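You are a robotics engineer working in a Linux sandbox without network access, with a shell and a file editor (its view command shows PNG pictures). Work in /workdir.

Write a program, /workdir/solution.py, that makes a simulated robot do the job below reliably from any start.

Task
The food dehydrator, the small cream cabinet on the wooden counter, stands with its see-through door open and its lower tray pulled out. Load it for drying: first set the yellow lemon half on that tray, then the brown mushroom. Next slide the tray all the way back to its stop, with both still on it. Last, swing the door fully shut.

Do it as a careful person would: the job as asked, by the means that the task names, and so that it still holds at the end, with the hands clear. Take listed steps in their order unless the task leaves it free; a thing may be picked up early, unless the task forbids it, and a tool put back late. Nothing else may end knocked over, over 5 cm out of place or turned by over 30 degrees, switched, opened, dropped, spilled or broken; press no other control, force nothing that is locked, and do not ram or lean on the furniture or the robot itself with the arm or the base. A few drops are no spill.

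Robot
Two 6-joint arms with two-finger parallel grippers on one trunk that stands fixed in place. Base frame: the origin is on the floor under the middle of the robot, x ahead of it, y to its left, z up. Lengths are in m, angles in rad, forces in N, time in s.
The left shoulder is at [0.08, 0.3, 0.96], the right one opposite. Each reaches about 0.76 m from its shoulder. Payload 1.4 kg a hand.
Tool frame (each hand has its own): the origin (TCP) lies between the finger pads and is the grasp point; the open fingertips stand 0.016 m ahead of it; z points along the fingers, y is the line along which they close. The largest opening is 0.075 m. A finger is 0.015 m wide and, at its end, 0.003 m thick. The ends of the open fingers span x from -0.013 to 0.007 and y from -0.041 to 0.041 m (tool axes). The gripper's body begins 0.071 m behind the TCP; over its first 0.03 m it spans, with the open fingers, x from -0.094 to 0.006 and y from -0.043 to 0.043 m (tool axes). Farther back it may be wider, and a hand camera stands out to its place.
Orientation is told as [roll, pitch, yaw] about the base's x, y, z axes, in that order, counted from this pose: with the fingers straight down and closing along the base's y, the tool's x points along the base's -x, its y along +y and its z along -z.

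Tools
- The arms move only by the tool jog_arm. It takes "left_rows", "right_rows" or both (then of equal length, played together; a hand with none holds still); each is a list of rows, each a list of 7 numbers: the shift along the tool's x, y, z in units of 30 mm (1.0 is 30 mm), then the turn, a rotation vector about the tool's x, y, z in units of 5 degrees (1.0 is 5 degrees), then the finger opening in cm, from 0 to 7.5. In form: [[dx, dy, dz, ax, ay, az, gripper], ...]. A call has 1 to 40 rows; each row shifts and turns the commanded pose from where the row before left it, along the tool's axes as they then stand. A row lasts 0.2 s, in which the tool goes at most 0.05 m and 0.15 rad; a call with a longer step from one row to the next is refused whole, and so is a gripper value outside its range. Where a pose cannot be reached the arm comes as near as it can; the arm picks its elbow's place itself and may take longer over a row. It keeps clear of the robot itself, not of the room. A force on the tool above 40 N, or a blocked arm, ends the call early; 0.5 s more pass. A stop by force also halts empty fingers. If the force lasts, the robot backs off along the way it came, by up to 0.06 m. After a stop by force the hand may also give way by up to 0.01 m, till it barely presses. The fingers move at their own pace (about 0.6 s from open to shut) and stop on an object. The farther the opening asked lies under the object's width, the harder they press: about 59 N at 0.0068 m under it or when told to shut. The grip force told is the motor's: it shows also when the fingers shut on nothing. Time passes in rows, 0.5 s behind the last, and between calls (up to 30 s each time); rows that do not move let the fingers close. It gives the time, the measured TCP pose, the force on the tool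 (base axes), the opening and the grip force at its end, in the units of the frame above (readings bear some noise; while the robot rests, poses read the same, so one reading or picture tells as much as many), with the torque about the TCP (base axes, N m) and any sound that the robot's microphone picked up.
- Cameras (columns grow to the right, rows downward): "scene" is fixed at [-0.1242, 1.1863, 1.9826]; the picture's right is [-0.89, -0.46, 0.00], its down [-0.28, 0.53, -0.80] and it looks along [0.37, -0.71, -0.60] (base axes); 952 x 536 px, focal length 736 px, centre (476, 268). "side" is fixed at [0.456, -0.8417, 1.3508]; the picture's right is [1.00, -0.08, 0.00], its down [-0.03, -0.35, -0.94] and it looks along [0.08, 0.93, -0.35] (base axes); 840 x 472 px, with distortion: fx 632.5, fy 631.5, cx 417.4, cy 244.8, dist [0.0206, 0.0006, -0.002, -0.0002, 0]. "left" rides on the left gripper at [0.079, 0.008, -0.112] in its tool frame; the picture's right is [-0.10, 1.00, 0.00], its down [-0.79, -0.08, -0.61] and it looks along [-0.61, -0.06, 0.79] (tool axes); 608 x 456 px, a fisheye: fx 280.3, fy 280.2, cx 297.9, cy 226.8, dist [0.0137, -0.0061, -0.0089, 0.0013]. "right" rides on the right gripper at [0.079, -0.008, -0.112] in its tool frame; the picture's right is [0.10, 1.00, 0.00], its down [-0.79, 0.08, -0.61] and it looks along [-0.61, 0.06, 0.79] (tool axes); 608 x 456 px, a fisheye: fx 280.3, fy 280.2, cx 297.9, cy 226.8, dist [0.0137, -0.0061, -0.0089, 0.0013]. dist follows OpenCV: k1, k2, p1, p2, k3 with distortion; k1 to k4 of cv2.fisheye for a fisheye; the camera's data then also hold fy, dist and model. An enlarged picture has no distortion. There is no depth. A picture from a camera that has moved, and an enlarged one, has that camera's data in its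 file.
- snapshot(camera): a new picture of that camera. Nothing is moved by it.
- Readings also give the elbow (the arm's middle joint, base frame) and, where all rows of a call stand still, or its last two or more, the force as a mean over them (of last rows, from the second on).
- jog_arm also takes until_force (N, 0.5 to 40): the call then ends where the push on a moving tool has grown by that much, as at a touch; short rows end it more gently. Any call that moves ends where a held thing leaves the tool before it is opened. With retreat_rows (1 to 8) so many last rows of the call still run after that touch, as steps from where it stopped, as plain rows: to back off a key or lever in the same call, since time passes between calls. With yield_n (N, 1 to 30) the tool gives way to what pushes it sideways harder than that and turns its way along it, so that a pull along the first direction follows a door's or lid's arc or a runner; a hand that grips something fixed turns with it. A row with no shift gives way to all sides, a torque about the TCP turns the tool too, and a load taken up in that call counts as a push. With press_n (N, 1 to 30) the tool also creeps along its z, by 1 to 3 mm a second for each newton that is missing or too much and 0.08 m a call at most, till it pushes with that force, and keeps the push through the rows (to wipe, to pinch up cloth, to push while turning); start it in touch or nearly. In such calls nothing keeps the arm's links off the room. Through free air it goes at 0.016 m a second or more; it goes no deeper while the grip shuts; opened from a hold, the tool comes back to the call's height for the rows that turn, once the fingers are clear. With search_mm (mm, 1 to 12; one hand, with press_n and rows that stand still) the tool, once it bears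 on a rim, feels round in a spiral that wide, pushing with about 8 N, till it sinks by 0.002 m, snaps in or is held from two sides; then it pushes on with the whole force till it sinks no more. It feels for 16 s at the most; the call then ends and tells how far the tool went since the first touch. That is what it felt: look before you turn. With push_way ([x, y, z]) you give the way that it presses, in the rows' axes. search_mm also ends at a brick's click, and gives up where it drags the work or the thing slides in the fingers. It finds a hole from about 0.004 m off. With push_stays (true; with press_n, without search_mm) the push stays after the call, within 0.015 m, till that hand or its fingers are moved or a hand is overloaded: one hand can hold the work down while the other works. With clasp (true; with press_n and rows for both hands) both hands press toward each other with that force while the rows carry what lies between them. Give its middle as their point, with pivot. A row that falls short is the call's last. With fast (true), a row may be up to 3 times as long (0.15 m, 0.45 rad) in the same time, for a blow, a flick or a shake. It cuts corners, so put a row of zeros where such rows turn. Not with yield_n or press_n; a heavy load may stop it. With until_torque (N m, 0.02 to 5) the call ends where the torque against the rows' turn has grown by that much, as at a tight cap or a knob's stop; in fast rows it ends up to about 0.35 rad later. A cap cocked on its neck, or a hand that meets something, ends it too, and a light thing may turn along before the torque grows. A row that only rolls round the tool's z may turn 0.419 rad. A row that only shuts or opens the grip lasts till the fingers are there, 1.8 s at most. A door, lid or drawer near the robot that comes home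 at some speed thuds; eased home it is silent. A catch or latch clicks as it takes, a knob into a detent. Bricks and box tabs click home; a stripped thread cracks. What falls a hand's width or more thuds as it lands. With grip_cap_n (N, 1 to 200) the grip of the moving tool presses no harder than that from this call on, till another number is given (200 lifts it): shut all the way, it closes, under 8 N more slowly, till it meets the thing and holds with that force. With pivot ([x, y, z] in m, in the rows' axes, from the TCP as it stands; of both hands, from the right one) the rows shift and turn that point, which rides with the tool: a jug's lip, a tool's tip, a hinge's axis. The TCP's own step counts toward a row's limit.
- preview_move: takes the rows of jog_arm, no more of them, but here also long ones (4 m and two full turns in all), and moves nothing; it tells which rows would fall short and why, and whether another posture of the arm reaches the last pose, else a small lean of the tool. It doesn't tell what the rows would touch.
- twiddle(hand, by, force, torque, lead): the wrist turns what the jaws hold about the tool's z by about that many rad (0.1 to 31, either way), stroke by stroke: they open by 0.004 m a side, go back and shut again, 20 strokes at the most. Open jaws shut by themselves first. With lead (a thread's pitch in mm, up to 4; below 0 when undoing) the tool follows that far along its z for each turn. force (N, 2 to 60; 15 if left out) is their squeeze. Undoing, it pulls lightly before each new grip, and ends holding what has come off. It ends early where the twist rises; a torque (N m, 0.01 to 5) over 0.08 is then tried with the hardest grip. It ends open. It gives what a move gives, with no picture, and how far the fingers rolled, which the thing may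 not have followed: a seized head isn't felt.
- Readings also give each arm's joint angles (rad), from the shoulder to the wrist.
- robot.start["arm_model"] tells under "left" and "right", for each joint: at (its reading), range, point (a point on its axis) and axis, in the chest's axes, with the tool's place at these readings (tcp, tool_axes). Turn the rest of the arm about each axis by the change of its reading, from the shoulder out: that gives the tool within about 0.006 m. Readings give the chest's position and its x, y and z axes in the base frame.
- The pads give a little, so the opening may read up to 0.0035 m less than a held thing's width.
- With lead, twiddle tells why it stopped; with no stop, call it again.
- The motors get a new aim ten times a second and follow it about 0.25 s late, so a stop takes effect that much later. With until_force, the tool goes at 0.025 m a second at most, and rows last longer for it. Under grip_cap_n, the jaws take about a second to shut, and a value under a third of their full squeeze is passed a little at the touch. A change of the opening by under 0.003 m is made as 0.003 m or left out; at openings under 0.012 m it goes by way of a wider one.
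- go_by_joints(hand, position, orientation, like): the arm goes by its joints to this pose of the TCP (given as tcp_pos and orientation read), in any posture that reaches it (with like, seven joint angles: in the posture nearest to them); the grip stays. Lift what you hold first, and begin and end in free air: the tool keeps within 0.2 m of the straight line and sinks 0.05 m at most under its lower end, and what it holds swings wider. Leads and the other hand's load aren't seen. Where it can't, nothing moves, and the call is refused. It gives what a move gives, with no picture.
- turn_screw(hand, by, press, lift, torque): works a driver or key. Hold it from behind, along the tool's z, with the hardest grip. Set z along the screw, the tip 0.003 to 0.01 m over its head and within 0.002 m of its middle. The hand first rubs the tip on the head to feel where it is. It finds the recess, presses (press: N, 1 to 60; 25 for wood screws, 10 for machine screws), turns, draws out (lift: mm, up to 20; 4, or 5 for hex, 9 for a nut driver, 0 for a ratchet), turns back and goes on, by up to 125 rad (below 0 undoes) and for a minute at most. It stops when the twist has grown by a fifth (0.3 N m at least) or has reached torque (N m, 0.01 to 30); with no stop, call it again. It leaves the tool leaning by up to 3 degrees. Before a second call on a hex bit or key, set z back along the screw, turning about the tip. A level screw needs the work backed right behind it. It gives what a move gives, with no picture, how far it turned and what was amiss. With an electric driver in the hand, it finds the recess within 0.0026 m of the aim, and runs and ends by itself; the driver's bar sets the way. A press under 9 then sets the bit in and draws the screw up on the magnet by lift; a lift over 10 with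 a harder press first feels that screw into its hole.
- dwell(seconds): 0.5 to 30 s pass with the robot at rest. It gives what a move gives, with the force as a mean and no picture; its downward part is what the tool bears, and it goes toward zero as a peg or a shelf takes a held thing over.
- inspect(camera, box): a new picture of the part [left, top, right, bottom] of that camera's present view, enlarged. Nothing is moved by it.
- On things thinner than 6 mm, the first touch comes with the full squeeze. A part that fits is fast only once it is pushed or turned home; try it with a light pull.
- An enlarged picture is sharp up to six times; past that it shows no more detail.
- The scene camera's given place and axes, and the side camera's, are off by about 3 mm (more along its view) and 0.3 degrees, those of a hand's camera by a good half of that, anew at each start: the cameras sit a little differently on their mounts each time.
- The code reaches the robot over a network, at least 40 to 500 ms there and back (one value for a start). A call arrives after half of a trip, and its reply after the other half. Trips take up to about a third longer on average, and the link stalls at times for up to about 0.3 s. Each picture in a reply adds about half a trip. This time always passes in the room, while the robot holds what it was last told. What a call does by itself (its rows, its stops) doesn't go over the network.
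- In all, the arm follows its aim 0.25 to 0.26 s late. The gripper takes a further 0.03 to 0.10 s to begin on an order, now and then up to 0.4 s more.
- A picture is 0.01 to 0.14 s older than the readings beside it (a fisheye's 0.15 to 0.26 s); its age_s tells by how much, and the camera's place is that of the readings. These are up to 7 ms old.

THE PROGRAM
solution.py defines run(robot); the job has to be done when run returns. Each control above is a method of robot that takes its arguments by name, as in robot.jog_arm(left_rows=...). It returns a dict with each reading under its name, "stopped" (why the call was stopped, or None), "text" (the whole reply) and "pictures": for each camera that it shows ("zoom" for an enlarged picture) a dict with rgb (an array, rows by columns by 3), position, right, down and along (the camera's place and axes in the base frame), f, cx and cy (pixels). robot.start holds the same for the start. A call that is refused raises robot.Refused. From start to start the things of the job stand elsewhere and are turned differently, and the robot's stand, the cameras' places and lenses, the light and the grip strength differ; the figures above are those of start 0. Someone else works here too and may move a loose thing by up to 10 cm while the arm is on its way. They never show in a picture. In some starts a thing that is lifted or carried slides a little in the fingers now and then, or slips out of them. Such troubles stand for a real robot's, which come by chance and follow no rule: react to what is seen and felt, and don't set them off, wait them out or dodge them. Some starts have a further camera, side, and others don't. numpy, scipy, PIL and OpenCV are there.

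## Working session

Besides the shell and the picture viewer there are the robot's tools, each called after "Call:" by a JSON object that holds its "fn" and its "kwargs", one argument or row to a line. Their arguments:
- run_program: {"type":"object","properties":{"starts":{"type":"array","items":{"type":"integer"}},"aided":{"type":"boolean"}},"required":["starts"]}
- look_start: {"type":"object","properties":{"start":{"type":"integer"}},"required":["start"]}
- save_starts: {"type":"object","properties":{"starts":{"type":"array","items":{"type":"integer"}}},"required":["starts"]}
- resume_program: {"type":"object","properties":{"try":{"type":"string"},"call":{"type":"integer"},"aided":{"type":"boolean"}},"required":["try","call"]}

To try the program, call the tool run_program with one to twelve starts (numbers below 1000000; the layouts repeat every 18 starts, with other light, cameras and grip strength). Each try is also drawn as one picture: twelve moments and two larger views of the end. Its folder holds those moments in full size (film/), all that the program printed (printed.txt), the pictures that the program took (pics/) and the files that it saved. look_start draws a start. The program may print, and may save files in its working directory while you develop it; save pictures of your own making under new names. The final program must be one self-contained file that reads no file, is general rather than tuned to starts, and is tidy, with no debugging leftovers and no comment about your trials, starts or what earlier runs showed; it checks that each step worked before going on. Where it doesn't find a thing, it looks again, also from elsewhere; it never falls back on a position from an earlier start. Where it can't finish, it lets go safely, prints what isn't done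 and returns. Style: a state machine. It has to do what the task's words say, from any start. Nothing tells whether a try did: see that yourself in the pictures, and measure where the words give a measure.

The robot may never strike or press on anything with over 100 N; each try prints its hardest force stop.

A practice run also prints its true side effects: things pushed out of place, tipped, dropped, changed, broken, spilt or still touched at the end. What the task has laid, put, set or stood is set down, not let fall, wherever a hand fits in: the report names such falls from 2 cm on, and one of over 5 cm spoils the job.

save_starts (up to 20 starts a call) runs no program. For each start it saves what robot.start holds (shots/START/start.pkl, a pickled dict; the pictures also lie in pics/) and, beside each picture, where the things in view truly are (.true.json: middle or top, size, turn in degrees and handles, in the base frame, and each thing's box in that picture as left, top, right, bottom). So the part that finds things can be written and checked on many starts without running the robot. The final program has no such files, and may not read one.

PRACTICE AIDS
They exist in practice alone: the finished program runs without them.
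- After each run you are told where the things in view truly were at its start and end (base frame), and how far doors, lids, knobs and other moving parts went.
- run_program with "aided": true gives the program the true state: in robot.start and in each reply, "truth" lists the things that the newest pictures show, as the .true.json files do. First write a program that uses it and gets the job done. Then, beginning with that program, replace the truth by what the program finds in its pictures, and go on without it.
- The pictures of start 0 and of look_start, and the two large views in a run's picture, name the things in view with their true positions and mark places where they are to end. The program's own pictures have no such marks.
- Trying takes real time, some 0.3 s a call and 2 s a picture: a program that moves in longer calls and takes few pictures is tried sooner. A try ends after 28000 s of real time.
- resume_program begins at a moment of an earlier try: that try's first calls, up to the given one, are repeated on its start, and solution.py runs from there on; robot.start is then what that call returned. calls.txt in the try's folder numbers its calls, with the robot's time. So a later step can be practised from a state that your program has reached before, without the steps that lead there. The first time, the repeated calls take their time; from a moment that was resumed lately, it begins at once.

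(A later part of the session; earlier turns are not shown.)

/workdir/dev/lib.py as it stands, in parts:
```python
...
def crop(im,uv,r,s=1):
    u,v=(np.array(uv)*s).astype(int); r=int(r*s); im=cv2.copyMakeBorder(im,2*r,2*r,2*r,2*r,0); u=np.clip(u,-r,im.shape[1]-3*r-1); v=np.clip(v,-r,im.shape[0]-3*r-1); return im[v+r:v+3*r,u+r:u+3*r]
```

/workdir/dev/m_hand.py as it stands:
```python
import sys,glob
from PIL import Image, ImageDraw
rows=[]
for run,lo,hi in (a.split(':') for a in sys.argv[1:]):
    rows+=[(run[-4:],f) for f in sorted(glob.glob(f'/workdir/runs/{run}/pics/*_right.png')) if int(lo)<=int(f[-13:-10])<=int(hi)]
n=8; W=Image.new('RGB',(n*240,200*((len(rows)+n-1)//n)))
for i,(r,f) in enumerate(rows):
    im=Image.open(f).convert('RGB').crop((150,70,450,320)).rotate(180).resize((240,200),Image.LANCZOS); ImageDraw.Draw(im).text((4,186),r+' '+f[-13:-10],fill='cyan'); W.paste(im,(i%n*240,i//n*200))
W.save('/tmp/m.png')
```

View /tmp/m0.png

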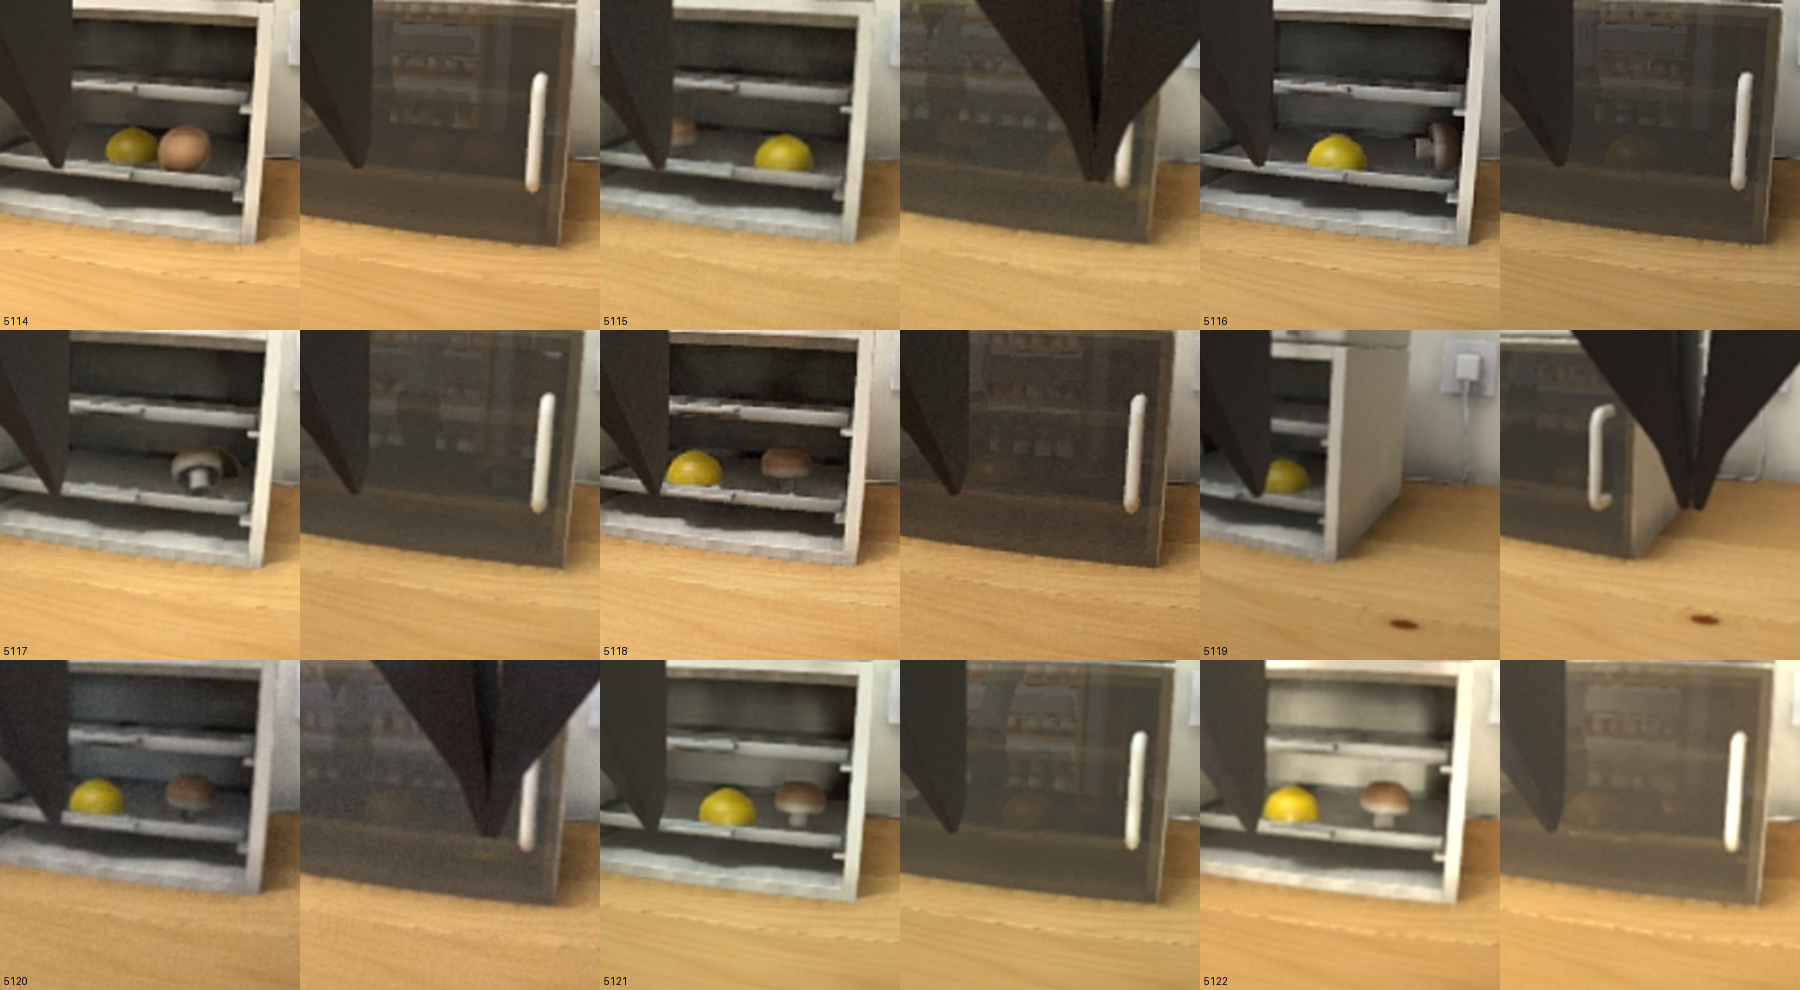

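View /tmp/m1.png

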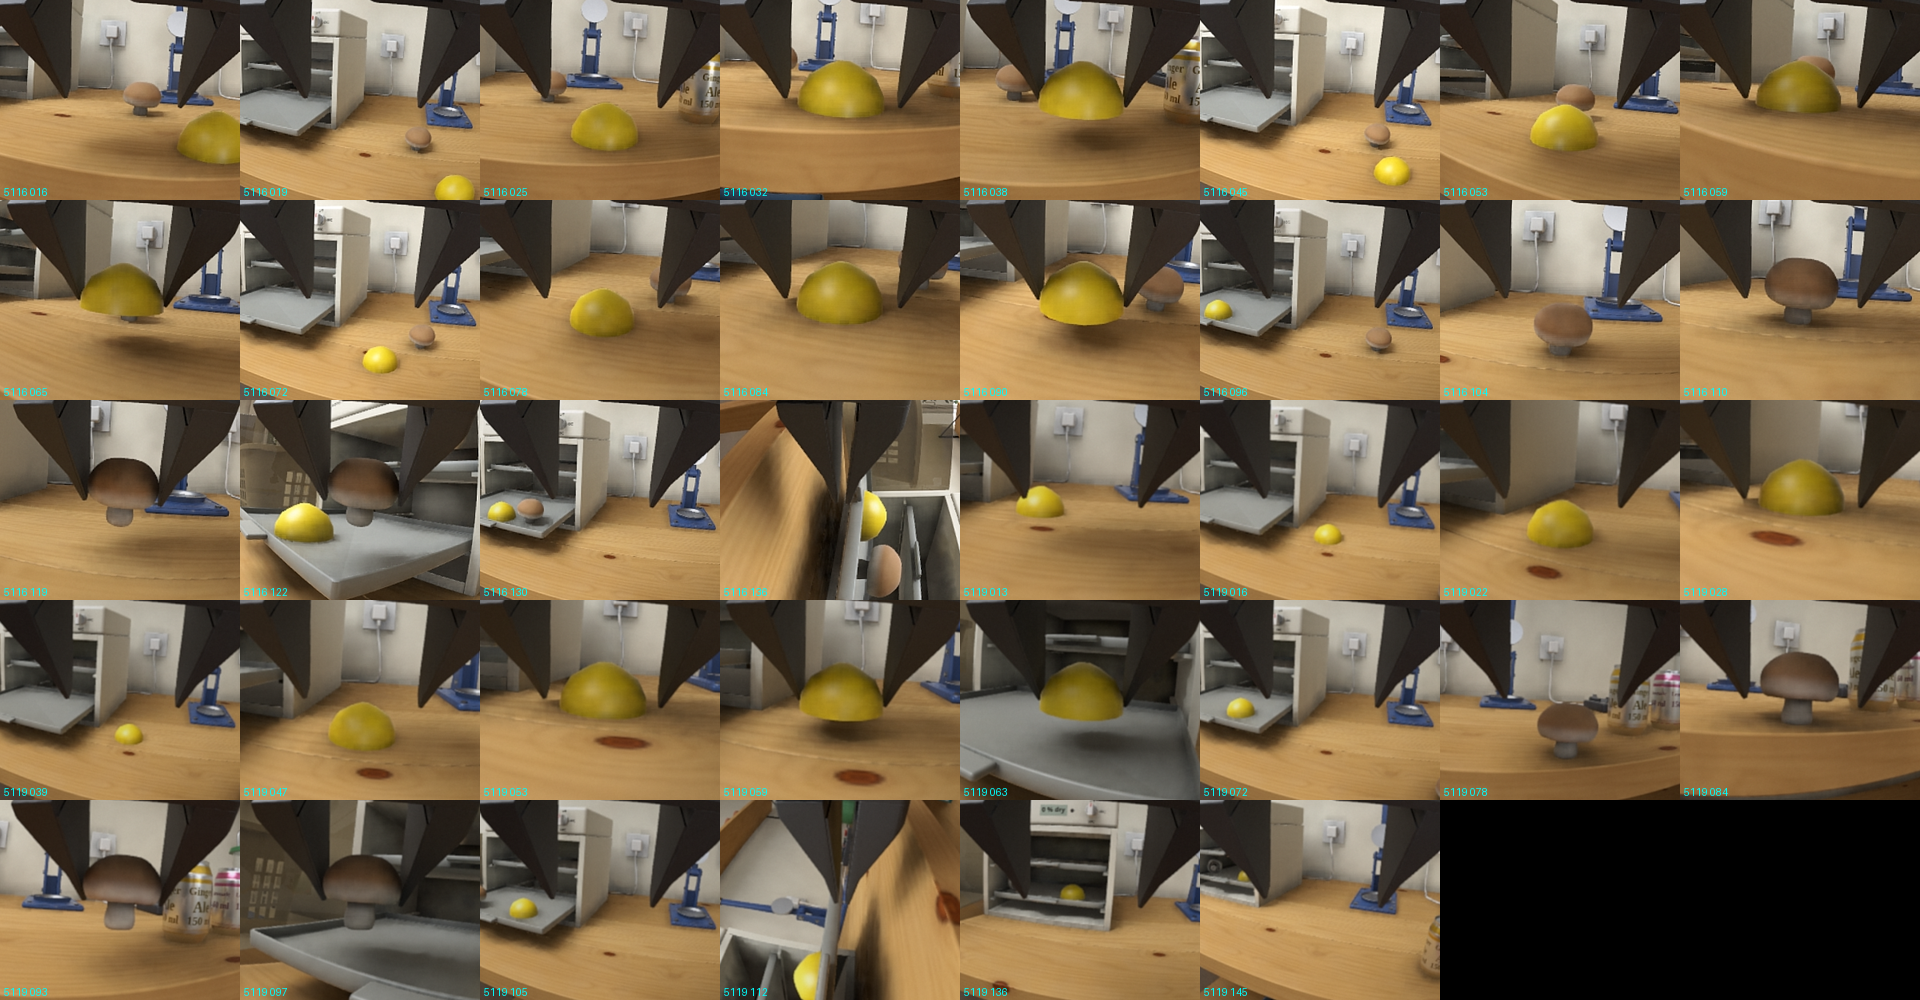

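```bash
cd /workdir/runs; ls 090_start5117/pics/*.png | xargs -n1 basename | tr '\n' ' '; echo; ls 090_start5119/pics/*.png | xargs -n1 basename | tr '\n' ' '; cd ../dev; python3 m_hand.py 090_start5117:10:200 090_start5114:10:110 090_start5115:10:110; cp /tmp/m.png /tmp/m1.png
```

```text
000_left.png 000_right.png 000_scene.png 000_side.png 001_scene.png 002_side.png 003_zoom.png 004_zoom.png 007_right.png 008_zoom.png 009_zoom.png 013_right.png 019_right.png 026_right.png 029_right.png 038_right.png 039_zoom.png 040_zoom.png 044_right.png 050_right.png 074_right.png 077_right.png 086_right.png 087_zoom.png 088_zoom.png 092_right.png 114_scene.png 115_side.png 116_zoom.png 117_zoom.png 118_right.png 119_zoom.png 120_zoom.png 123_scene.png 124_side.png 125_zoom.png 126_zoom.png 127_right.png 128_zoom.png 129_zoom.png 132_scene.png 133_side.png 134_zoom.png 135_zoom.png 136_right.png 137_zoom.png 138_zoom.png 141_scene.png 142_side.png 143_zoom.png 144_zoom.png 145_right.png 146_zoom.png 147_zoom.png 151_left.png 168_left.png 169_right.png 170_zoom.png 171_zoom.png 
000_left.png 000_right.png 000_scene.png 000_side.png 001_scene.png 002_side.png 003_zoom.png 004_zoom.png 007_right.png 008_zoom.png 009_zoom.png 013_right.png 016_right.png 017_zoom.png 018_zoom.png 022_right.png 028_right.png 039_right.png 040_zoom.png 041_zoom.png 047_right.png 053_right.png 059_right.png 063_right.png 072_right.png 073_zoom.png 074_zoom.png 078_right.png 084_right.png 093_right.png 097_right.png 105_right.png 107_zoom.png 108_zoom.png 112_right.png 132_scene.png 133_side.png 134_zoom.png 135_zoom.png 136_right.png 137_zoom.png 138_zoom.png 141_scene.png 142_side.png 143_zoom.png 144_zoom.png 145_right.png 146_zoom.png 147_zoom.png 150_scene.png 151_side.png 152_zoom.png 153_zoom.png 154_right.png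 155_zoom.png 156_zoom.png 160_left.png 165_left.png 166_right.png 167_zoom.png 168_zoom.png 172_right.png 187_left.png 188_right.png 189_zoom.png 190_zoom.png 
```

View /tmp/m1.png

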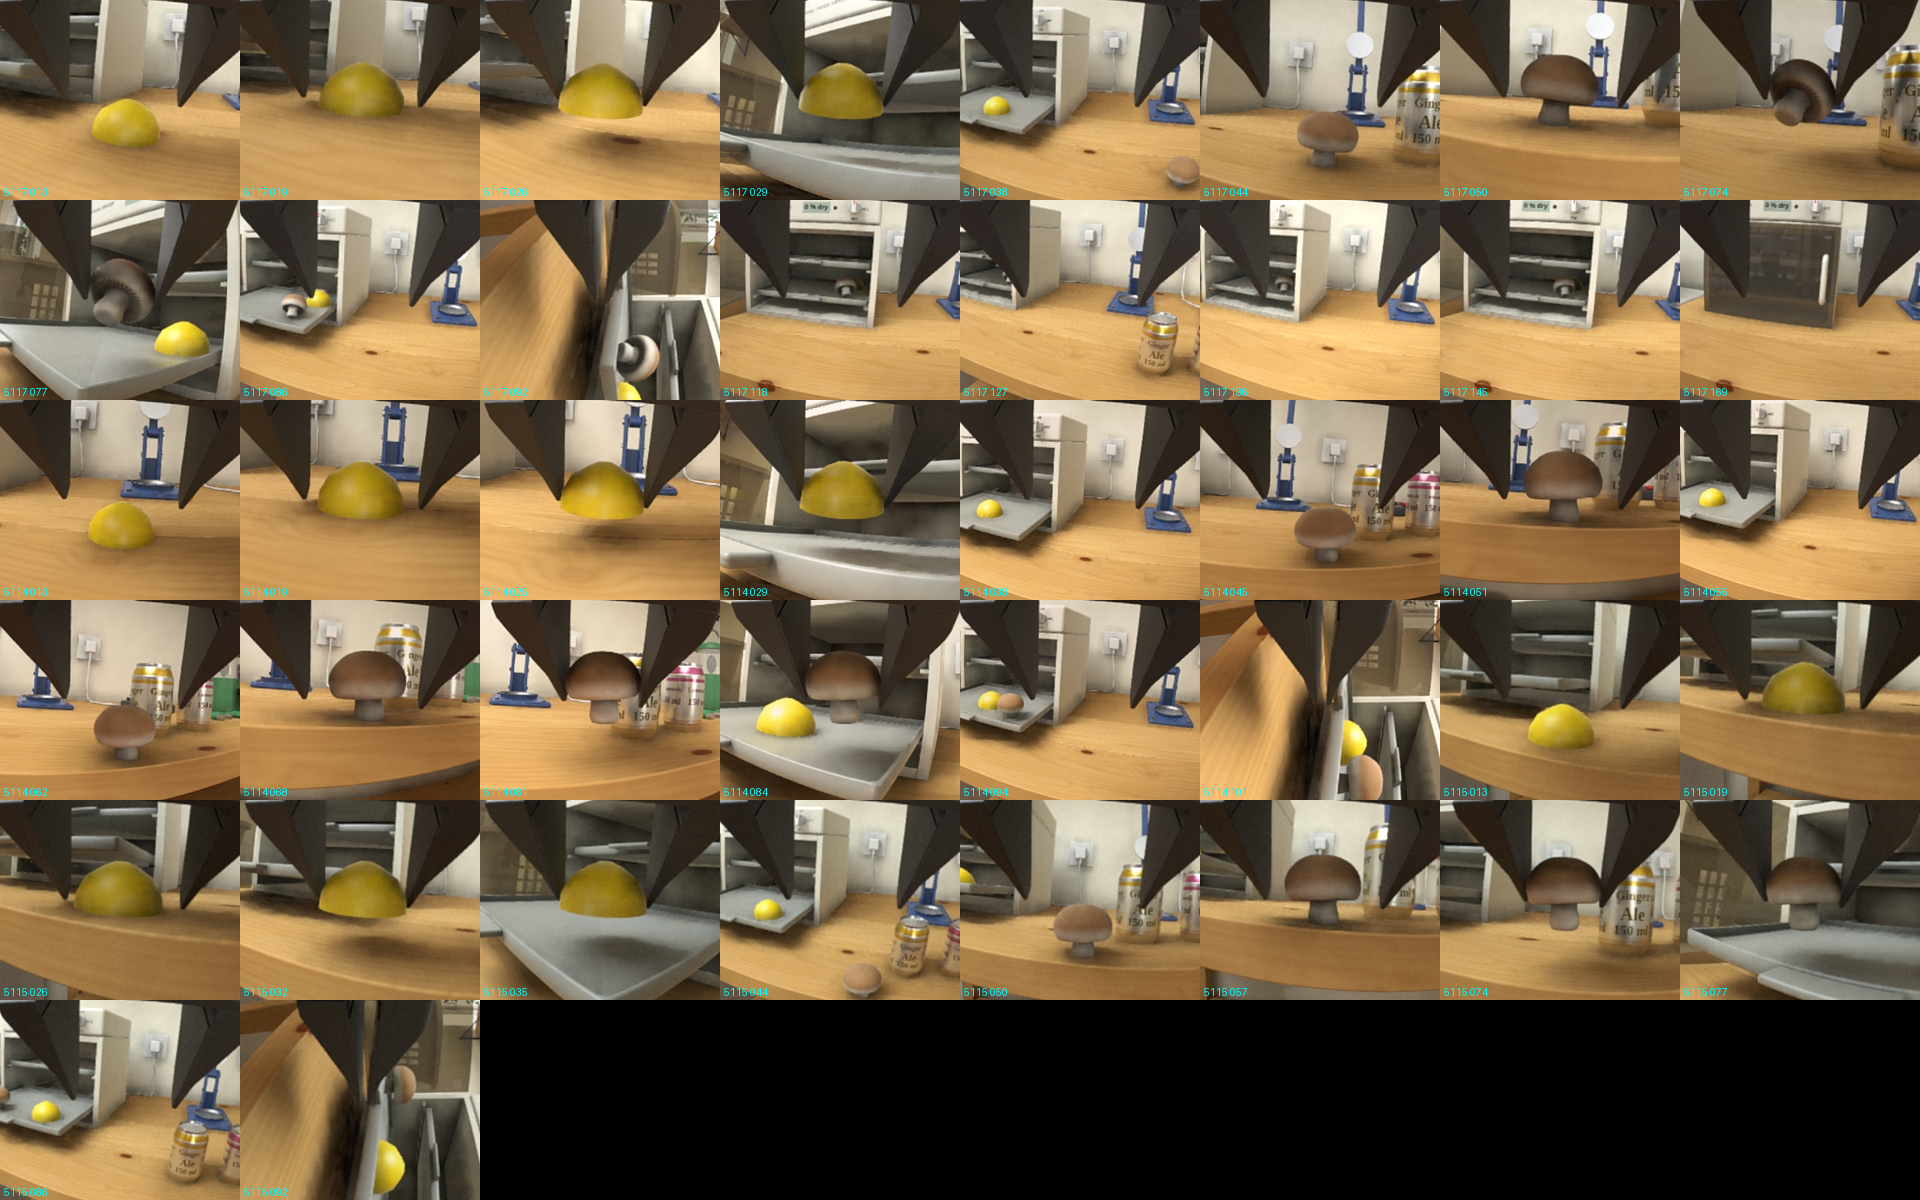

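View /workdir/runs/090_start5117/film.png

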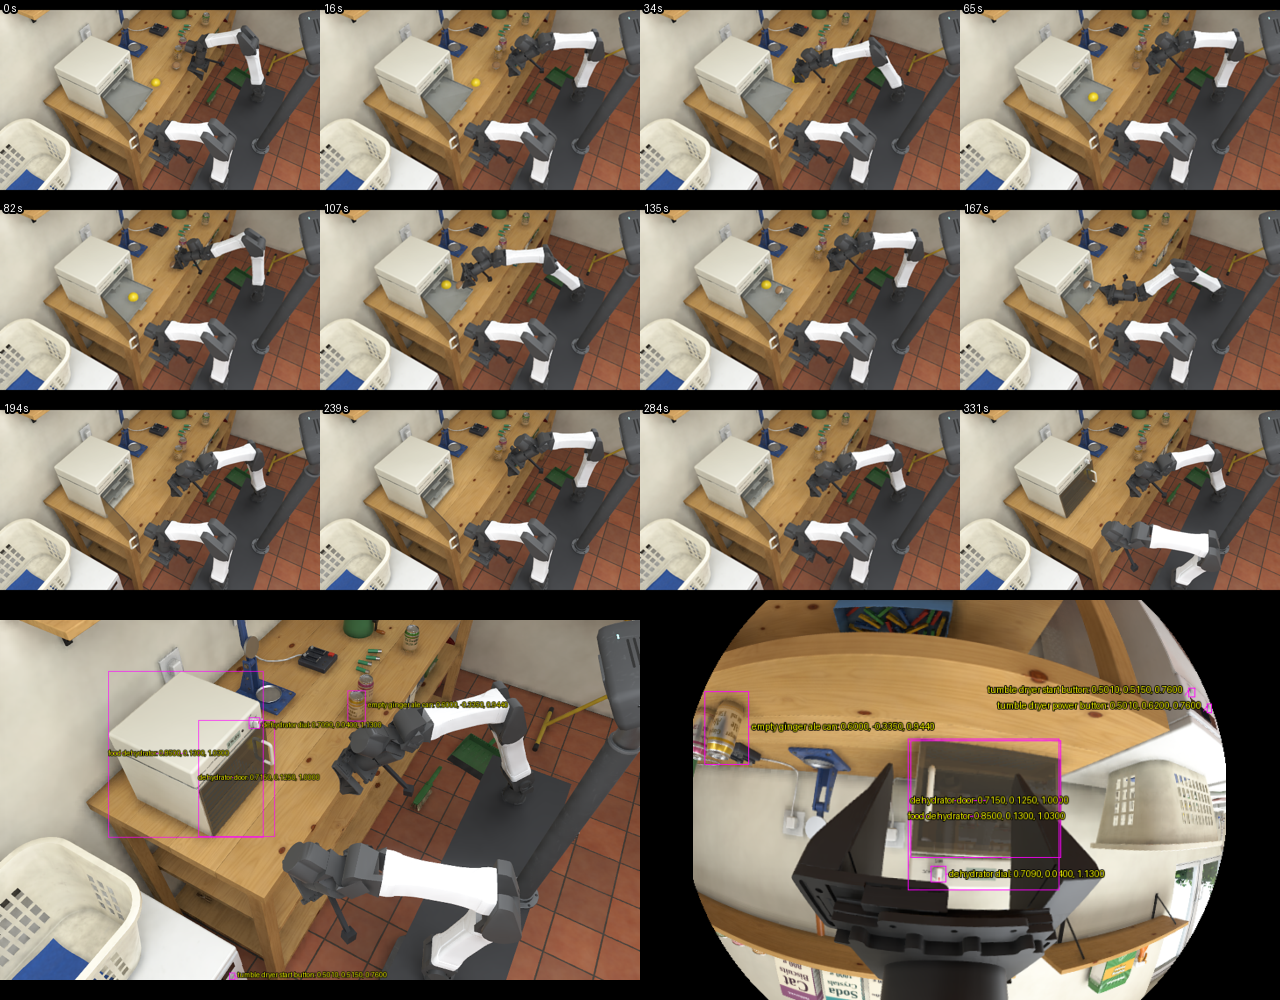

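```bash
cd /workdir/runs; python3 - <<'E'
from PIL import Image, ImageDraw
import numpy as np
L=[('090_start5117','118_right'),('090_start5117','136_right'),('090_start5117','145_right'),('090_start5119','136_right'),('090_start5119','145_right'),('090_start5119','154_right')]
W=Image.new('RGB',(3*600,2*500))
for i,(d,f) in enumerate(L):
    im=Image.open(f'{d}/pics/{f}.png').convert('RGB').rotate(180).crop((150,150,390,350))
    a=(np.array(im)/255.)**0.6*255
    im=Image.fromarray(a.astype('uint8')).resize((600,500),Image.LANCZOS)
    ImageDraw.Draw(im).text((4,485),d+' '+f,fill='blue')
    W.paste(im,(i%3*600,i//3*500))
W.save('/tmp/m.png')
E
grep -n "def check_tray\|def verify\|def state_\|^class \|^def \|    def " /workdir/solution.py | sed -n '1,200p' | awk -F'[(:]' '{printf "%s:%s; ", $1,$2}' | sed 's/  */ /g'
```

```text
47:def unit; 51:def turn; 55:def rotvec; 59:def combinations; 63:def places; 69:def heading; 74:def tool_axes; 83:class Box; 90: def local; 93: def distance; 98: def hides; 109:class Post; 115: def distance; 121: def hides; 132:class Balls; 136: def distance; 142:class Cabinet; 150: def axes; 154: def tray_front; 157: def point; 160: def local; 163: def at_tray_height; 166: def box; 169: def shell; 176: def tray; 182: def door; 188: def dial; 191: def counter; 194: def off_limits; 222:def finger_balls; 227:def tip_corners; 231:class Posture; 241:class Kinematics; 244: def __init__; 253: def solve; 265: def inner; 268: def from_upright; 281: def balls; 292: def effect; 307:class View; 314: def __init__; 333: def pixels; 353: def project; 356: def size_of; 362: def index; 367: def shows; 371: def block; 378: def contrast; 385: def edge_maps; 395: def thin_edges; 402: def edge_score; 406: def nearest_edges; 419:def image_normals; 425:def moved; 430:def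 hand_view; 450:def box_edges; 469:def cabinet_edges; 501:def mean_edge_score; 507:def search_cabinet; 522:def fit_edges; 540: def misses; 555:def refine_cabinet; 557: def cabinet_of; 560: def shape_of; 565: def place; 578:def sight_cabinet; 587: def edges; 593: def place; 612:def outline_score; 630:def door_score; 637:def tray_score; 644:def find_door; 650:def find_tray; 663:def above; 667:def looks_like_lemon; 671:def looks_like_mushroom; 676:def looks_pale; 681:class Kind; 697: def radius; 701: def width; 705: def release; 709: def height; 713: def middle; 716: def depth; 722: def outline; 739:class Food; 746: def resting; 750: def foot; 753: def bulk; 757:def rounded; 779:def wood_colour; 787:def thing_scores; 796: def sample; 803: def mean; 806: def likeness; 821:def can_scores; 834:def pooled; 840:def peaks; 849:def fit_food; 851: def shape_of; 863:def find_food; 877: def scores; 896:def find_cans; 902:def spot_food; 927:class Blocked; 931:def shifted; 935:class Arm; 938: def __init__; 948: def width; 952: def squeeze; 956: def holds; 961: def force; 964: def reading; 969: def pose; 974: def balls; 977: def bulk; 983: def reading_for; 990: def command; 995: def jog; 1015: def follow; 1036: def go; 1045: def slide; 1052: def press; 1069: def miss; 1073: def open_to; 1077: def grip; 1095: def shut; 1099: def snapshot; 1102: def view; 1108: def sight; 1134:class Load; 1142: def of; 1146: def at; 1151: def level_tilt; 1155: def points; 1163:def clearance; 1175:def spare_reach; 1182:def plan_path; 1189: def paths; 1196: def costs; 1223:def bearing; 1228:def merit; 1234:def stroke; 1240:def grasp_pose; 1245:class Grasp; 1253: def pose; 1257:def plan_grasps; 1285:def plan_lift; 1296:def resting_pose; 1301:class Placing; 1307:def placing_options; 1318: def within_rim; 1328:def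 plan_placing; 1348:def touch_pose; 1356:def plan_push; 1374:def door_touch; 1383:class Swing; 1390:def plan_swing; 1428:class Job; 1431: def __init__; 1445: def run; 1459: def fixed_view; 1465: def close_ups; 1477: def look; 1486: def solids; 1494: def move; 1498: def withdraw; 1505: def find; 1513: def plan_placing; 1518: def spot; 1528: def check_load; 1540: def locate; 1562: def look_around; 1573: def survey; 1593: def look_again; 1600: def approach; 1618: def close_in; 1641: def take; 1652: def carry; 1660: def set_down; 1678: def push_tray; 1704: def swing_door; 1726: def check_door; 1736: def recover; 1749: def give_up; 1771:def run; 
```

View /tmp/m.png

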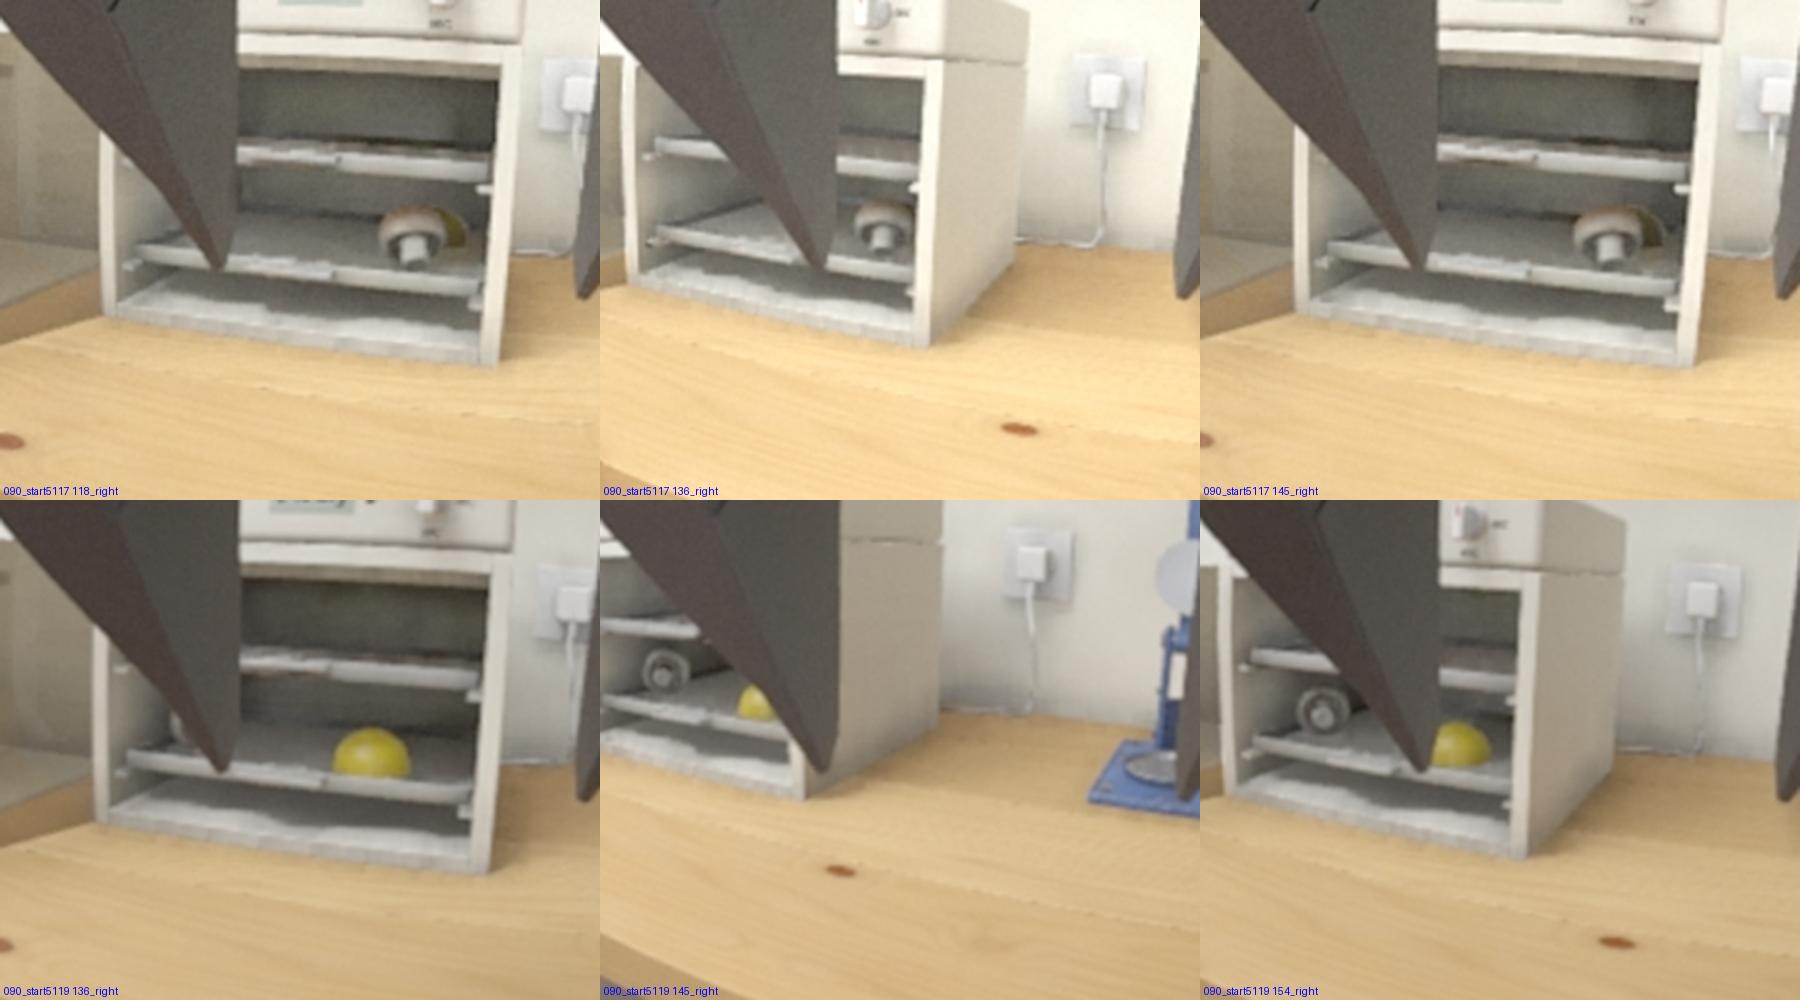

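```bash
cd /workdir; cmp solution.py dev/solution_v12_clean.py && cmp solution.py runs/090_start5122/solution.py && echo "same file as tried"; grep -nE "open\(|pickle|truth|imwrite|\.save\(|print\(|TODO|debug|trial|batch|[Ss]tart [0-9]" solution.py; sed -n 1,45p solution.py; sed -n 1428,1772p solution.py
```

```text
same file as tried
1454:                print(trouble)
1612:            print(f"no way to take the {self.kind.name}")
1695:            print(trouble)
1768:        print("Not done:", ", ".join(step for step, done in steps.items() if not done))
"""Load the food dehydrator: lemon half, then mushroom, on the lower tray; tray in; door shut.

The fixed cameras find the cabinet, the food and what stands in the way. The motors' readings
miss the hand's true pose by millimetres and degrees, so every grasp, set-down and push is
aimed with the hand's own camera. The job itself is the state machine in class Job.

Cabinet frame: the origin is on the counter under the middle of the cabinet's front face,
X points into the cabinet, Y to the left as seen from the front, Z up. Lengths are in m.
"""
from collections import Counter
from contextlib import suppress
from dataclasses import dataclass, replace
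from itertools import product
from typing import Callable, NamedTuple

import cv2
import numpy as np
from scipy.linalg import block_diag
from scipy.spatial.transform import Rotation

# ------------------------------------------------------------------ sizes of things

COUNTER_HEIGHT = 0.90
COUNTER_AHEAD, COUNTER_BESIDE = 0.225, 0.225    # its top runs on this far before the cabinet and left of its middle
CABINET_DEPTH, CABINET_HALF_WIDTH, CABINET_HEIGHT = 0.26, 0.14, 0.26
CABINET_WALL, CAVITY_TOP = 0.01, 0.19
TRAY_DEPTH, TRAY_HALF_WIDTH = 0.212, 0.124
TRAY_BOTTOM, TRAY_MESH, TRAY_RIM = 0.040, 0.043, 0.050
TRAY_HOME = 0.024                   # X of a tray's front rim when it is at its stop
TRAY_TRAVEL = 0.17
TRAY_SPACING = 0.075                # the upper tray lies this much higher
TAB_DEPTH, TAB_HALF_WIDTH, TAB_BOTTOM = 0.02, 0.03, 0.045
HINGE = np.array([-0.007, 0.138, 0.0])
DOOR_WIDTH, DOOR_TOP, DOOR_HALF_THICKNESS = 0.276, 0.195, 0.003
DOOR_WIDEST = np.radians(110)
HANDLE_RADIUS, HANDLE_STANDOFF = 0.254, 0.036

UP = np.array([0.0, 0.0, 1.0])
RANDOM = np.random.default_rng(0)


# ------------------------------------------------------------------ geometry

FINGERS_DOWN = np.diag([-1.0, 1.0, -1.0])

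class Job:
    """The state machine. Each state is a method that returns the next state, or None at the end."""

    def __init__(self, robot):
        self.robot = robot
        readings = dict(robot.start)
        self.arms = self.left, self.right = [Arm(robot, hand, readings) for hand in ("left", "right")]
        self.watching = [name for name in robot.start["pictures"] if name in FIXED_CAMERAS]
        self.cameras = {}           # fixed cameras: name -> (whole view, its small turn and shift)
        self.cabinet = self.cans = None
        self.food = {}              # kind -> where it lies, as long as it could be in an arm's way
        self.on_tray = dict.fromkeys(FOOD, False)
        self.lookout = self.vain_looks = self.tray_presses = self.door_presses = 0
        self.tried = {kind: [] for kind in FOOD}        # the hand's axes at each go for this food
        self.kind = self.grasp = self.load = self.placing = None
        self.tray_in = self.door_shut = False

    def run(self):
        state, visits = self.locate, Counter()
        while state:
            visits[state] += 1
            if visits[state] > MOST_VISITS:
                state = self.give_up
            try:
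                state = state()
            except (Blocked, self.robot.Refused) as trouble:
                print(trouble)
                state = self.recover

    # ---- looking and moving

    def fixed_view(self, picture):
        view = View(picture)
        for arm in self.arms:
            view.block(*arm.balls(), 0.012)
        return view

    def close_ups(self, low, high):
        """Enlarged pictures of a box in the cabinet's frame, from the fixed cameras that see it."""
        corners = self.cabinet.point(np.stack(combinations(*zip(low, high)), 1))
        views = []
        for name, (whole, error) in self.cameras.items():
            uv = np.clip(whole.project(corners), 0, [whole.width, whole.height])
            if np.ptp(uv, axis=0).min() > 40:
                box = [int(edge) for edge in (*uv.min(0), *uv.max(0))]
                picture = self.robot.inspect(camera=name, box=box)["pictures"]["zoom"]
                views.append(self.fixed_view(moved(picture, turn(error[:3]), picture["position"] + error[3:])))
        return views

    def look(self, arm):
        """Take a hand picture and sight the cabinet in it; returns the view and whether that worked."""
        picture = arm.snapshot()
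        view = arm.view(picture)
        if arm is self.right and self.load:
            view.block([self.load.at(arm.pose()).middle], [self.load.kind.radius], 0.004)
        sighted = arm.sight(view, self.cabinet)
        return arm.view(picture), sighted

    def solids(self, arm, without=()):
        """All that the arm has to keep clear of, but for the counter, the lower tray and the door."""
        cabinet = self.cabinet
        fixed = cabinet.shell() + cabinet.tray(upper=True) + [cabinet.dial()] + cabinet.off_limits()
        cans = [cabinet.counter(piled=CAN_HEIGHT)] if self.cans is None else self.cans
        food = [food.bulk() for kind, food in self.food.items() if kind not in without]
        return fixed + cans + food + [other.bulk() for other in self.arms if other is not arm]

    def move(self, arm, goal, within=0.005):
        load = self.load if arm is self.right else None
        arm.go(plan_path(arm, goal, self.cabinet, self.solids(arm), load), CAREFUL if load else FREE, within)

    def withdraw(self, arm):
        """Bring the hand to where it is out of the way and has a view of the cabinet."""
        spot, yaw, tilt = LEFT_LOOKOUT if arm is self.left else LOOKOUTS[self.lookout % len(LOOKOUTS)]
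        goal = self.cabinet.point(spot), tool_axes(self.cabinet.yaw + np.radians(yaw), np.radians(tilt))
        if arm.miss(goal) > 0.03:
            self.move(arm, goal, 0.02)

    def find(self, views, kind):
        """Note where this food is; returns whether it was seen."""
        food, score = find_food(views, self.cabinet, kind, self.cans, self.on_tray[kind])
        if score < 0.4:
            return False
        self.food[kind], self.on_tray[kind] = food, self.cabinet.at_tray_height(food.foot)
        return True

    def plan_placing(self, load):
        solids = self.solids(self.right, without=[load.kind]) + [self.cabinet.counter()] + self.cabinet.door()
        waiting = [kind for kind in FOOD if kind is not load.kind and not self.on_tray[kind]]
        return plan_placing(self.right, load, self.cabinet, solids, *waiting)

    def spot(self, view, food):
        """Where a hand picture shows the food, or None. If another thing hides it, it is taken to be where it was."""
        others = self.cans + [other.bulk() for other in self.food.values() if other.kind is not food.kind]
        others = [replace(post, radius=post.radius + 0.005, height=post.height + 0.003) for post in others]
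        outline = food.kind.outline(food.middle, food.axis, view.eye, 24)[0]
        hidden = np.any([post.hides(view.eye, outline) for post in others], 0)
        if hidden.any() and np.mean(view.shows(view.project(outline)) & ~hidden) < 0.5:
            return food
        return spot_food(view, self.cabinet, food, self.load is not None, others)

    def check_load(self, view):
        """See where the food sits in the fingers now, as it may have slid."""
        arm = self.right
        if not arm.holds:
            raise Blocked(f"the {self.kind.name} has slipped out")
        tcp, axes = arm.pose()
        food = self.spot(view, self.load.at((tcp, axes)))
        if food:
            self.load = replace(self.load, middle=(food.middle - tcp) @ axes)

    # ---- states

    def locate(self):
        """Find the cabinet, near its last place or else anywhere, and its open door."""
        views = [self.fixed_view(self.robot.snapshot(camera=name)["pictures"][name]) if name in FIXED_CAMERAS
                 else self.right.view(self.right.snapshot()) for name in self.watching]
        share = 0.0
        if self.cabinet:
            cabinet, errors, share = refine_cabinet(views, self.cabinet)
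        if share < GOOD_FIT:
            like = self.cabinet or Cabinet(np.zeros(3), tray_out=TRAY_TRAVEL - 0.01)
            guess = search_cabinet(views, self.robot.start["chest position"], like)
            cabinet, errors, share = refine_cabinet(views, guess)
        if share >= GOOD_FIT:
            self.cabinet = cabinet
            self.cameras = {name: seen for name, *seen in zip(self.watching, views, errors) if name in FIXED_CAMERAS}
        if not self.cabinet:
            return self.look_around
        if self.tray_in:
            return self.check_door
        views = self.close_ups((-0.3, 0.0, 0.0), (0.0, 0.27, DOOR_TOP))
        self.cabinet = find_door(views, self.cabinet, DOOR_WIDEST - np.radians(np.arange(40)), bias=0.15)
        return self.survey

    def look_around(self):
        """Raise the right hand close to the chest, so that its camera can help to find the cabinet."""
        arm = self.right
        self.lookout += 1
        spot = arm.kinematics.base + [0.27, 0.06 * (self.lookout % 3), 0.16]
        raised = np.array([*arm.pose()[0][:2], spot[2]])
        arm.go([(raised, tool_axes(bearing(arm, raised), USUAL_TILT)), (spot, tool_axes(0.25, np.radians(42)))],
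               FREE, 0.02)
        self.watching = sorted({*self.watching, "right"})
        return self.locate

    def survey(self):
        """Look over the counter and the tray, and choose the next step by what is seen."""
        self.withdraw(self.right)
        view, sighted = self.look(self.right)
        if not sighted:
            return self.look_again
        views = [view] + self.close_ups((-COUNTER_AHEAD, -0.62, 0.0), (0.05, 0.13, 0.05))
        self.cabinet = find_tray(views, self.cabinet)
        self.cans = find_cans(views, self.cabinet)
        seen = [kind for kind in FOOD if self.find(views, kind)]
        self.kind = next((kind for kind in FOOD if not self.on_tray[kind]), None)
        if len(seen) == len(FOOD):
            self.vain_looks = 0
        elif self.vain_looks < len(LOOKOUTS) or self.kind not in [*seen, None]:
            return self.look_again
        if self.kind:
            return self.approach if self.cabinet.tray_out > LOADING_TRAVEL else self.give_up
        self.tray_in = self.cabinet.tray_out < TRAY_DOUBTS[:self.tray_presses + 1][-1]
        return self.swing_door if self.tray_in else self.push_tray

    def look_again(self):
        """Go to the next lookout and begin the search anew."""
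        self.lookout += 1
        self.vain_looks += 1
        self.withdraw(self.right)
        return self.locate

    def approach(self):
        """Choose a grasp that also allows setting the food down, and bring the open hand before it.

        With each further go at the same food, a tighter spot will do.
        """
        arm, food, cabinet = self.right, self.food[self.kind], self.cabinet
        solids = self.solids(arm, without=[self.kind]) + cabinet.tray() + cabinet.door()
        grasps = plan_grasps(arm, food, cabinet.counter(), solids, self.tried[self.kind])
        self.grasp = max(sorted(grasps, key=lambda grasp: grasp.worth)[-5:],
                         key=lambda grasp: grasp.worth + min(grasp.merit, self.plan_placing(grasp.load).merit))
        self.tried[self.kind].append(self.grasp.axes)
        if self.grasp.merit < -0.003 * min(len(self.tried[self.kind]), 4):
            print(f"no way to take the {self.kind.name}")
            return self.look_again
        arm.open_to(WIDE_OPEN if self.grasp.merit > 0.013 else self.kind.release)
        self.move(arm, shifted(self.grasp.pose(food), self.grasp.approach))
        return self.close_in

    def close_in(self):
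        """Bring the fingers round the food, guided by the hand's camera. A later go makes up for falling short."""
        arm, approach, planned = self.right, self.grasp.approach, self.food[self.kind]
        food = self.spot(self.look(arm)[0], planned)
        if food is None or np.linalg.norm(food.middle - planned.middle) > 0.02:
            return self.survey
        length, way = np.linalg.norm(approach), -unit(approach)
        for start, make_up, within in ((length, 0.0, 0.005), (0.02, 0.007, 0.006), (0.02, 0.01, 0.009)):
            pose = self.grasp.pose(food)
            arm.go([shifted(pose, -start * way)], CAREFUL, 0.01)
            arm.slide(pose, way, [-0.45 * start, -0.2 * start, 0.0], CREEP)
            short = min((pose[0] - arm.pose()[0]) @ way, make_up)
            if short > 0.003:
                arm.follow([shifted(pose, short * way)], GLIDE)
            food = self.spot(arm.view(arm.snapshot()), food)
            if food is None:
                break
            self.food[self.kind] = food
            if np.linalg.norm(self.grasp.pose(food)[0] - arm.pose()[0]) < within:
                return self.take
        arm.follow([shifted(pose, approach)], CAREFUL)
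        return self.survey

    def take(self):
        """Grip the food lightly and lift it a little."""
        arm, pose, approach = self.right, self.right.pose(), self.grasp.approach
        if not arm.grip(self.kind):
            arm.open_to(self.kind.release)
            arm.follow([shifted(pose, approach)], CAREFUL)
            return self.survey
        self.load = Load.of(self.food.pop(self.kind), pose)
        arm.follow(plan_lift(arm, self.load, approach, self.solids(arm) + self.cabinet.tray()), CREEP)
        return self.carry

    def carry(self):
        """Bring the food, low over the counter, to just above a free spot on the tray."""
        arm = self.right
        self.check_load(self.look(arm)[0])
        self.placing = self.plan_placing(self.load)
        self.move(arm, shifted(resting_pose(self.load, self.placing.spot, self.placing.axes), HOVER * UP))
        return self.set_down

    def set_down(self):
        """Lower the food to the tray without pressing it on, which would tip it; let go and lift the hand off."""
        arm = self.right
        self.check_load(self.look(arm)[0])
        pose = resting_pose(self.load, self.placing.spot, self.placing.axes)
        arm.slide(pose, -UP, [-0.016, -0.008], CREEP)
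        for _ in range(2):
            arm.aim = arm.reading()
            arm.follow([shifted(pose, 0.001 * UP)], GLIDE)
            if arm.pose()[0][2] < pose[0][2] + 0.004:
                break
        self.food[self.kind], self.load = self.load.at(arm.pose()), None
        self.on_tray[self.kind] = True
        arm.open_to(self.kind.release)
        arm.aim = arm.reading()
        arm.go([shifted(arm.pose(), RISE * UP)], CREEP, 0.008)
        return self.survey

    def push_tray(self):
        """Push the tray by its front rim until it goes no farther. Any jolt may tip the food, so it is met gently."""
        arm, cabinet = self.right, self.cabinet
        inward, travel = cabinet.axes[:, 0], max(cabinet.tray_out, 0.0)
        home = plan_push(arm, cabinet, self.solids(arm, without=FOOD) + [cabinet.counter()] + cabinet.door())
        arm.open_to(PUSH_OPENING)
        self.move(arm, shifted(home, -(travel + RUN_UP) * inward))
        self.look(arm)
        arm.slide(home, inward, [-travel - 0.022, -travel - 0.011], CREEP)
        try:
            arm.follow([shifted(home, min(0.008 - travel, -0.008) * inward)], EASE)
            for depth in [*np.arange(0.02 - travel, -0.03, 0.06), -0.008]:
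                arm.follow([shifted(home, depth * inward)], GLIDE)
                if abs(arm.pose()[0][2] - home[0][2]) > 0.008:
                    raise Blocked("the fingertips have slipped off the tray's rim")
            self.tray_presses += abs(arm.press(home, inward, TRAY_GIVES[:self.tray_presses + 1][-1])) < 0.012
        except Blocked as trouble:
            print(trouble)
        depth = (arm.pose()[0] - home[0]) @ inward
        self.cabinet, self.food = replace(cabinet, tray_out=max(-depth, 0.0)), {}
        arm.go([shifted(home, (depth - 0.06) * inward)], CAREFUL, 0.01)
        arm.open_to(WIDE_OPEN)
        self.lookout = INTO_CABINET
        self.withdraw(arm)
        return self.locate

    def swing_door(self):
        """Push the door toward shut with the arm that gets it farthest. If no catch takes, all is looked at anew."""
        cabinet = self.cabinet
        swings = [plan_swing(arm, cabinet, self.solids(arm) + [cabinet.counter()]) for arm in self.arms]
        arm, poses, end_angle, _ = max(swings, key=lambda swing: swing.merit)
        inward = heading(cabinet.yaw - end_angle)
        if len(poses) < 3:
            raise Blocked("no way to push the door")
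        arm.shut(KNUCKLE_FORCE)
        self.move(arm, poses[0], 0.01)
        self.look(arm)
        if end_angle > 0:
            arm.follow(poses, CAREFUL)
        else:
            arm.follow(poses[:-1], CAREFUL)
            arm.follow([shifted(poses[-1], -0.008 * inward)], GLIDE)
            self.door_presses += arm.press(poses[-1], inward, 0.003) < OVERRUN
        arm.follow([shifted(poses[-1], -0.04 * inward)], CAREFUL)
        self.cabinet = replace(cabinet, door_angle=end_angle)
        self.withdraw(arm)
        return self.check_door if end_angle > 0 or arm.clicks else self.locate

    def check_door(self):
        """See how far the door stands open. If its catch wasn't heard, it is pressed once more."""
        views = [self.look(arm)[0] for arm in self.arms] + self.close_ups((-0.2, -0.15, 0.0), (0.0, 0.15, DOOR_TOP))
        self.cabinet = find_door(views, self.cabinet, np.arange(0, DOOR_WIDEST, np.radians(0.5)))
        for arm in self.arms:
            self.withdraw(arm)
        latched = self.left.clicks or self.right.clicks or self.door_presses > 1
        self.door_shut = bool(latched) and self.cabinet.door_angle < np.radians(1.2)
        return None if self.door_shut else self.swing_door

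    def recover(self):
        """After a stop or a slip, go on from what is left."""
        arm = self.right
        if self.tray_in or not self.cabinet:
            return self.locate
        if self.load:
            arm.follow([shifted(arm.pose(), 0.012 * UP)], CREEP)
            if arm.holds:
                return self.carry
            self.load = None
            arm.open_to(self.kind.release)
        return self.survey

    def give_up(self):
        """Set down what is held, take the hands away and tell what is left undone."""
        arm = self.right
        with suppress(Blocked):
            if self.load and arm.holds:
                foot = self.load.at(arm.pose()).foot
                over_tray = self.cabinet.tray()[0].hides(foot, foot - UP)
                drop = self.cabinet.local(foot)[2] - over_tray * TRAY_MESH
                arm.follow([shifted(arm.pose(), -drop * UP)], CREEP)
        with suppress(Blocked):
            if self.load:
                self.load = None
                arm.open_to(WIDE_OPEN)
                arm.follow([shifted(arm.pose(), RISE * UP)], CREEP)
        for arm in self.arms if self.cabinet else []:
            with suppress(Blocked):
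                self.withdraw(arm)
        steps = {f"{kind.name} on the tray": self.on_tray[kind] for kind in FOOD}
        steps.update({"tray slid in": self.tray_in, "door shut": self.door_shut})
        print("Not done:", ", ".join(step for step, done in steps.items() if not done))


def run(robot):
    Job(robot).run()
```

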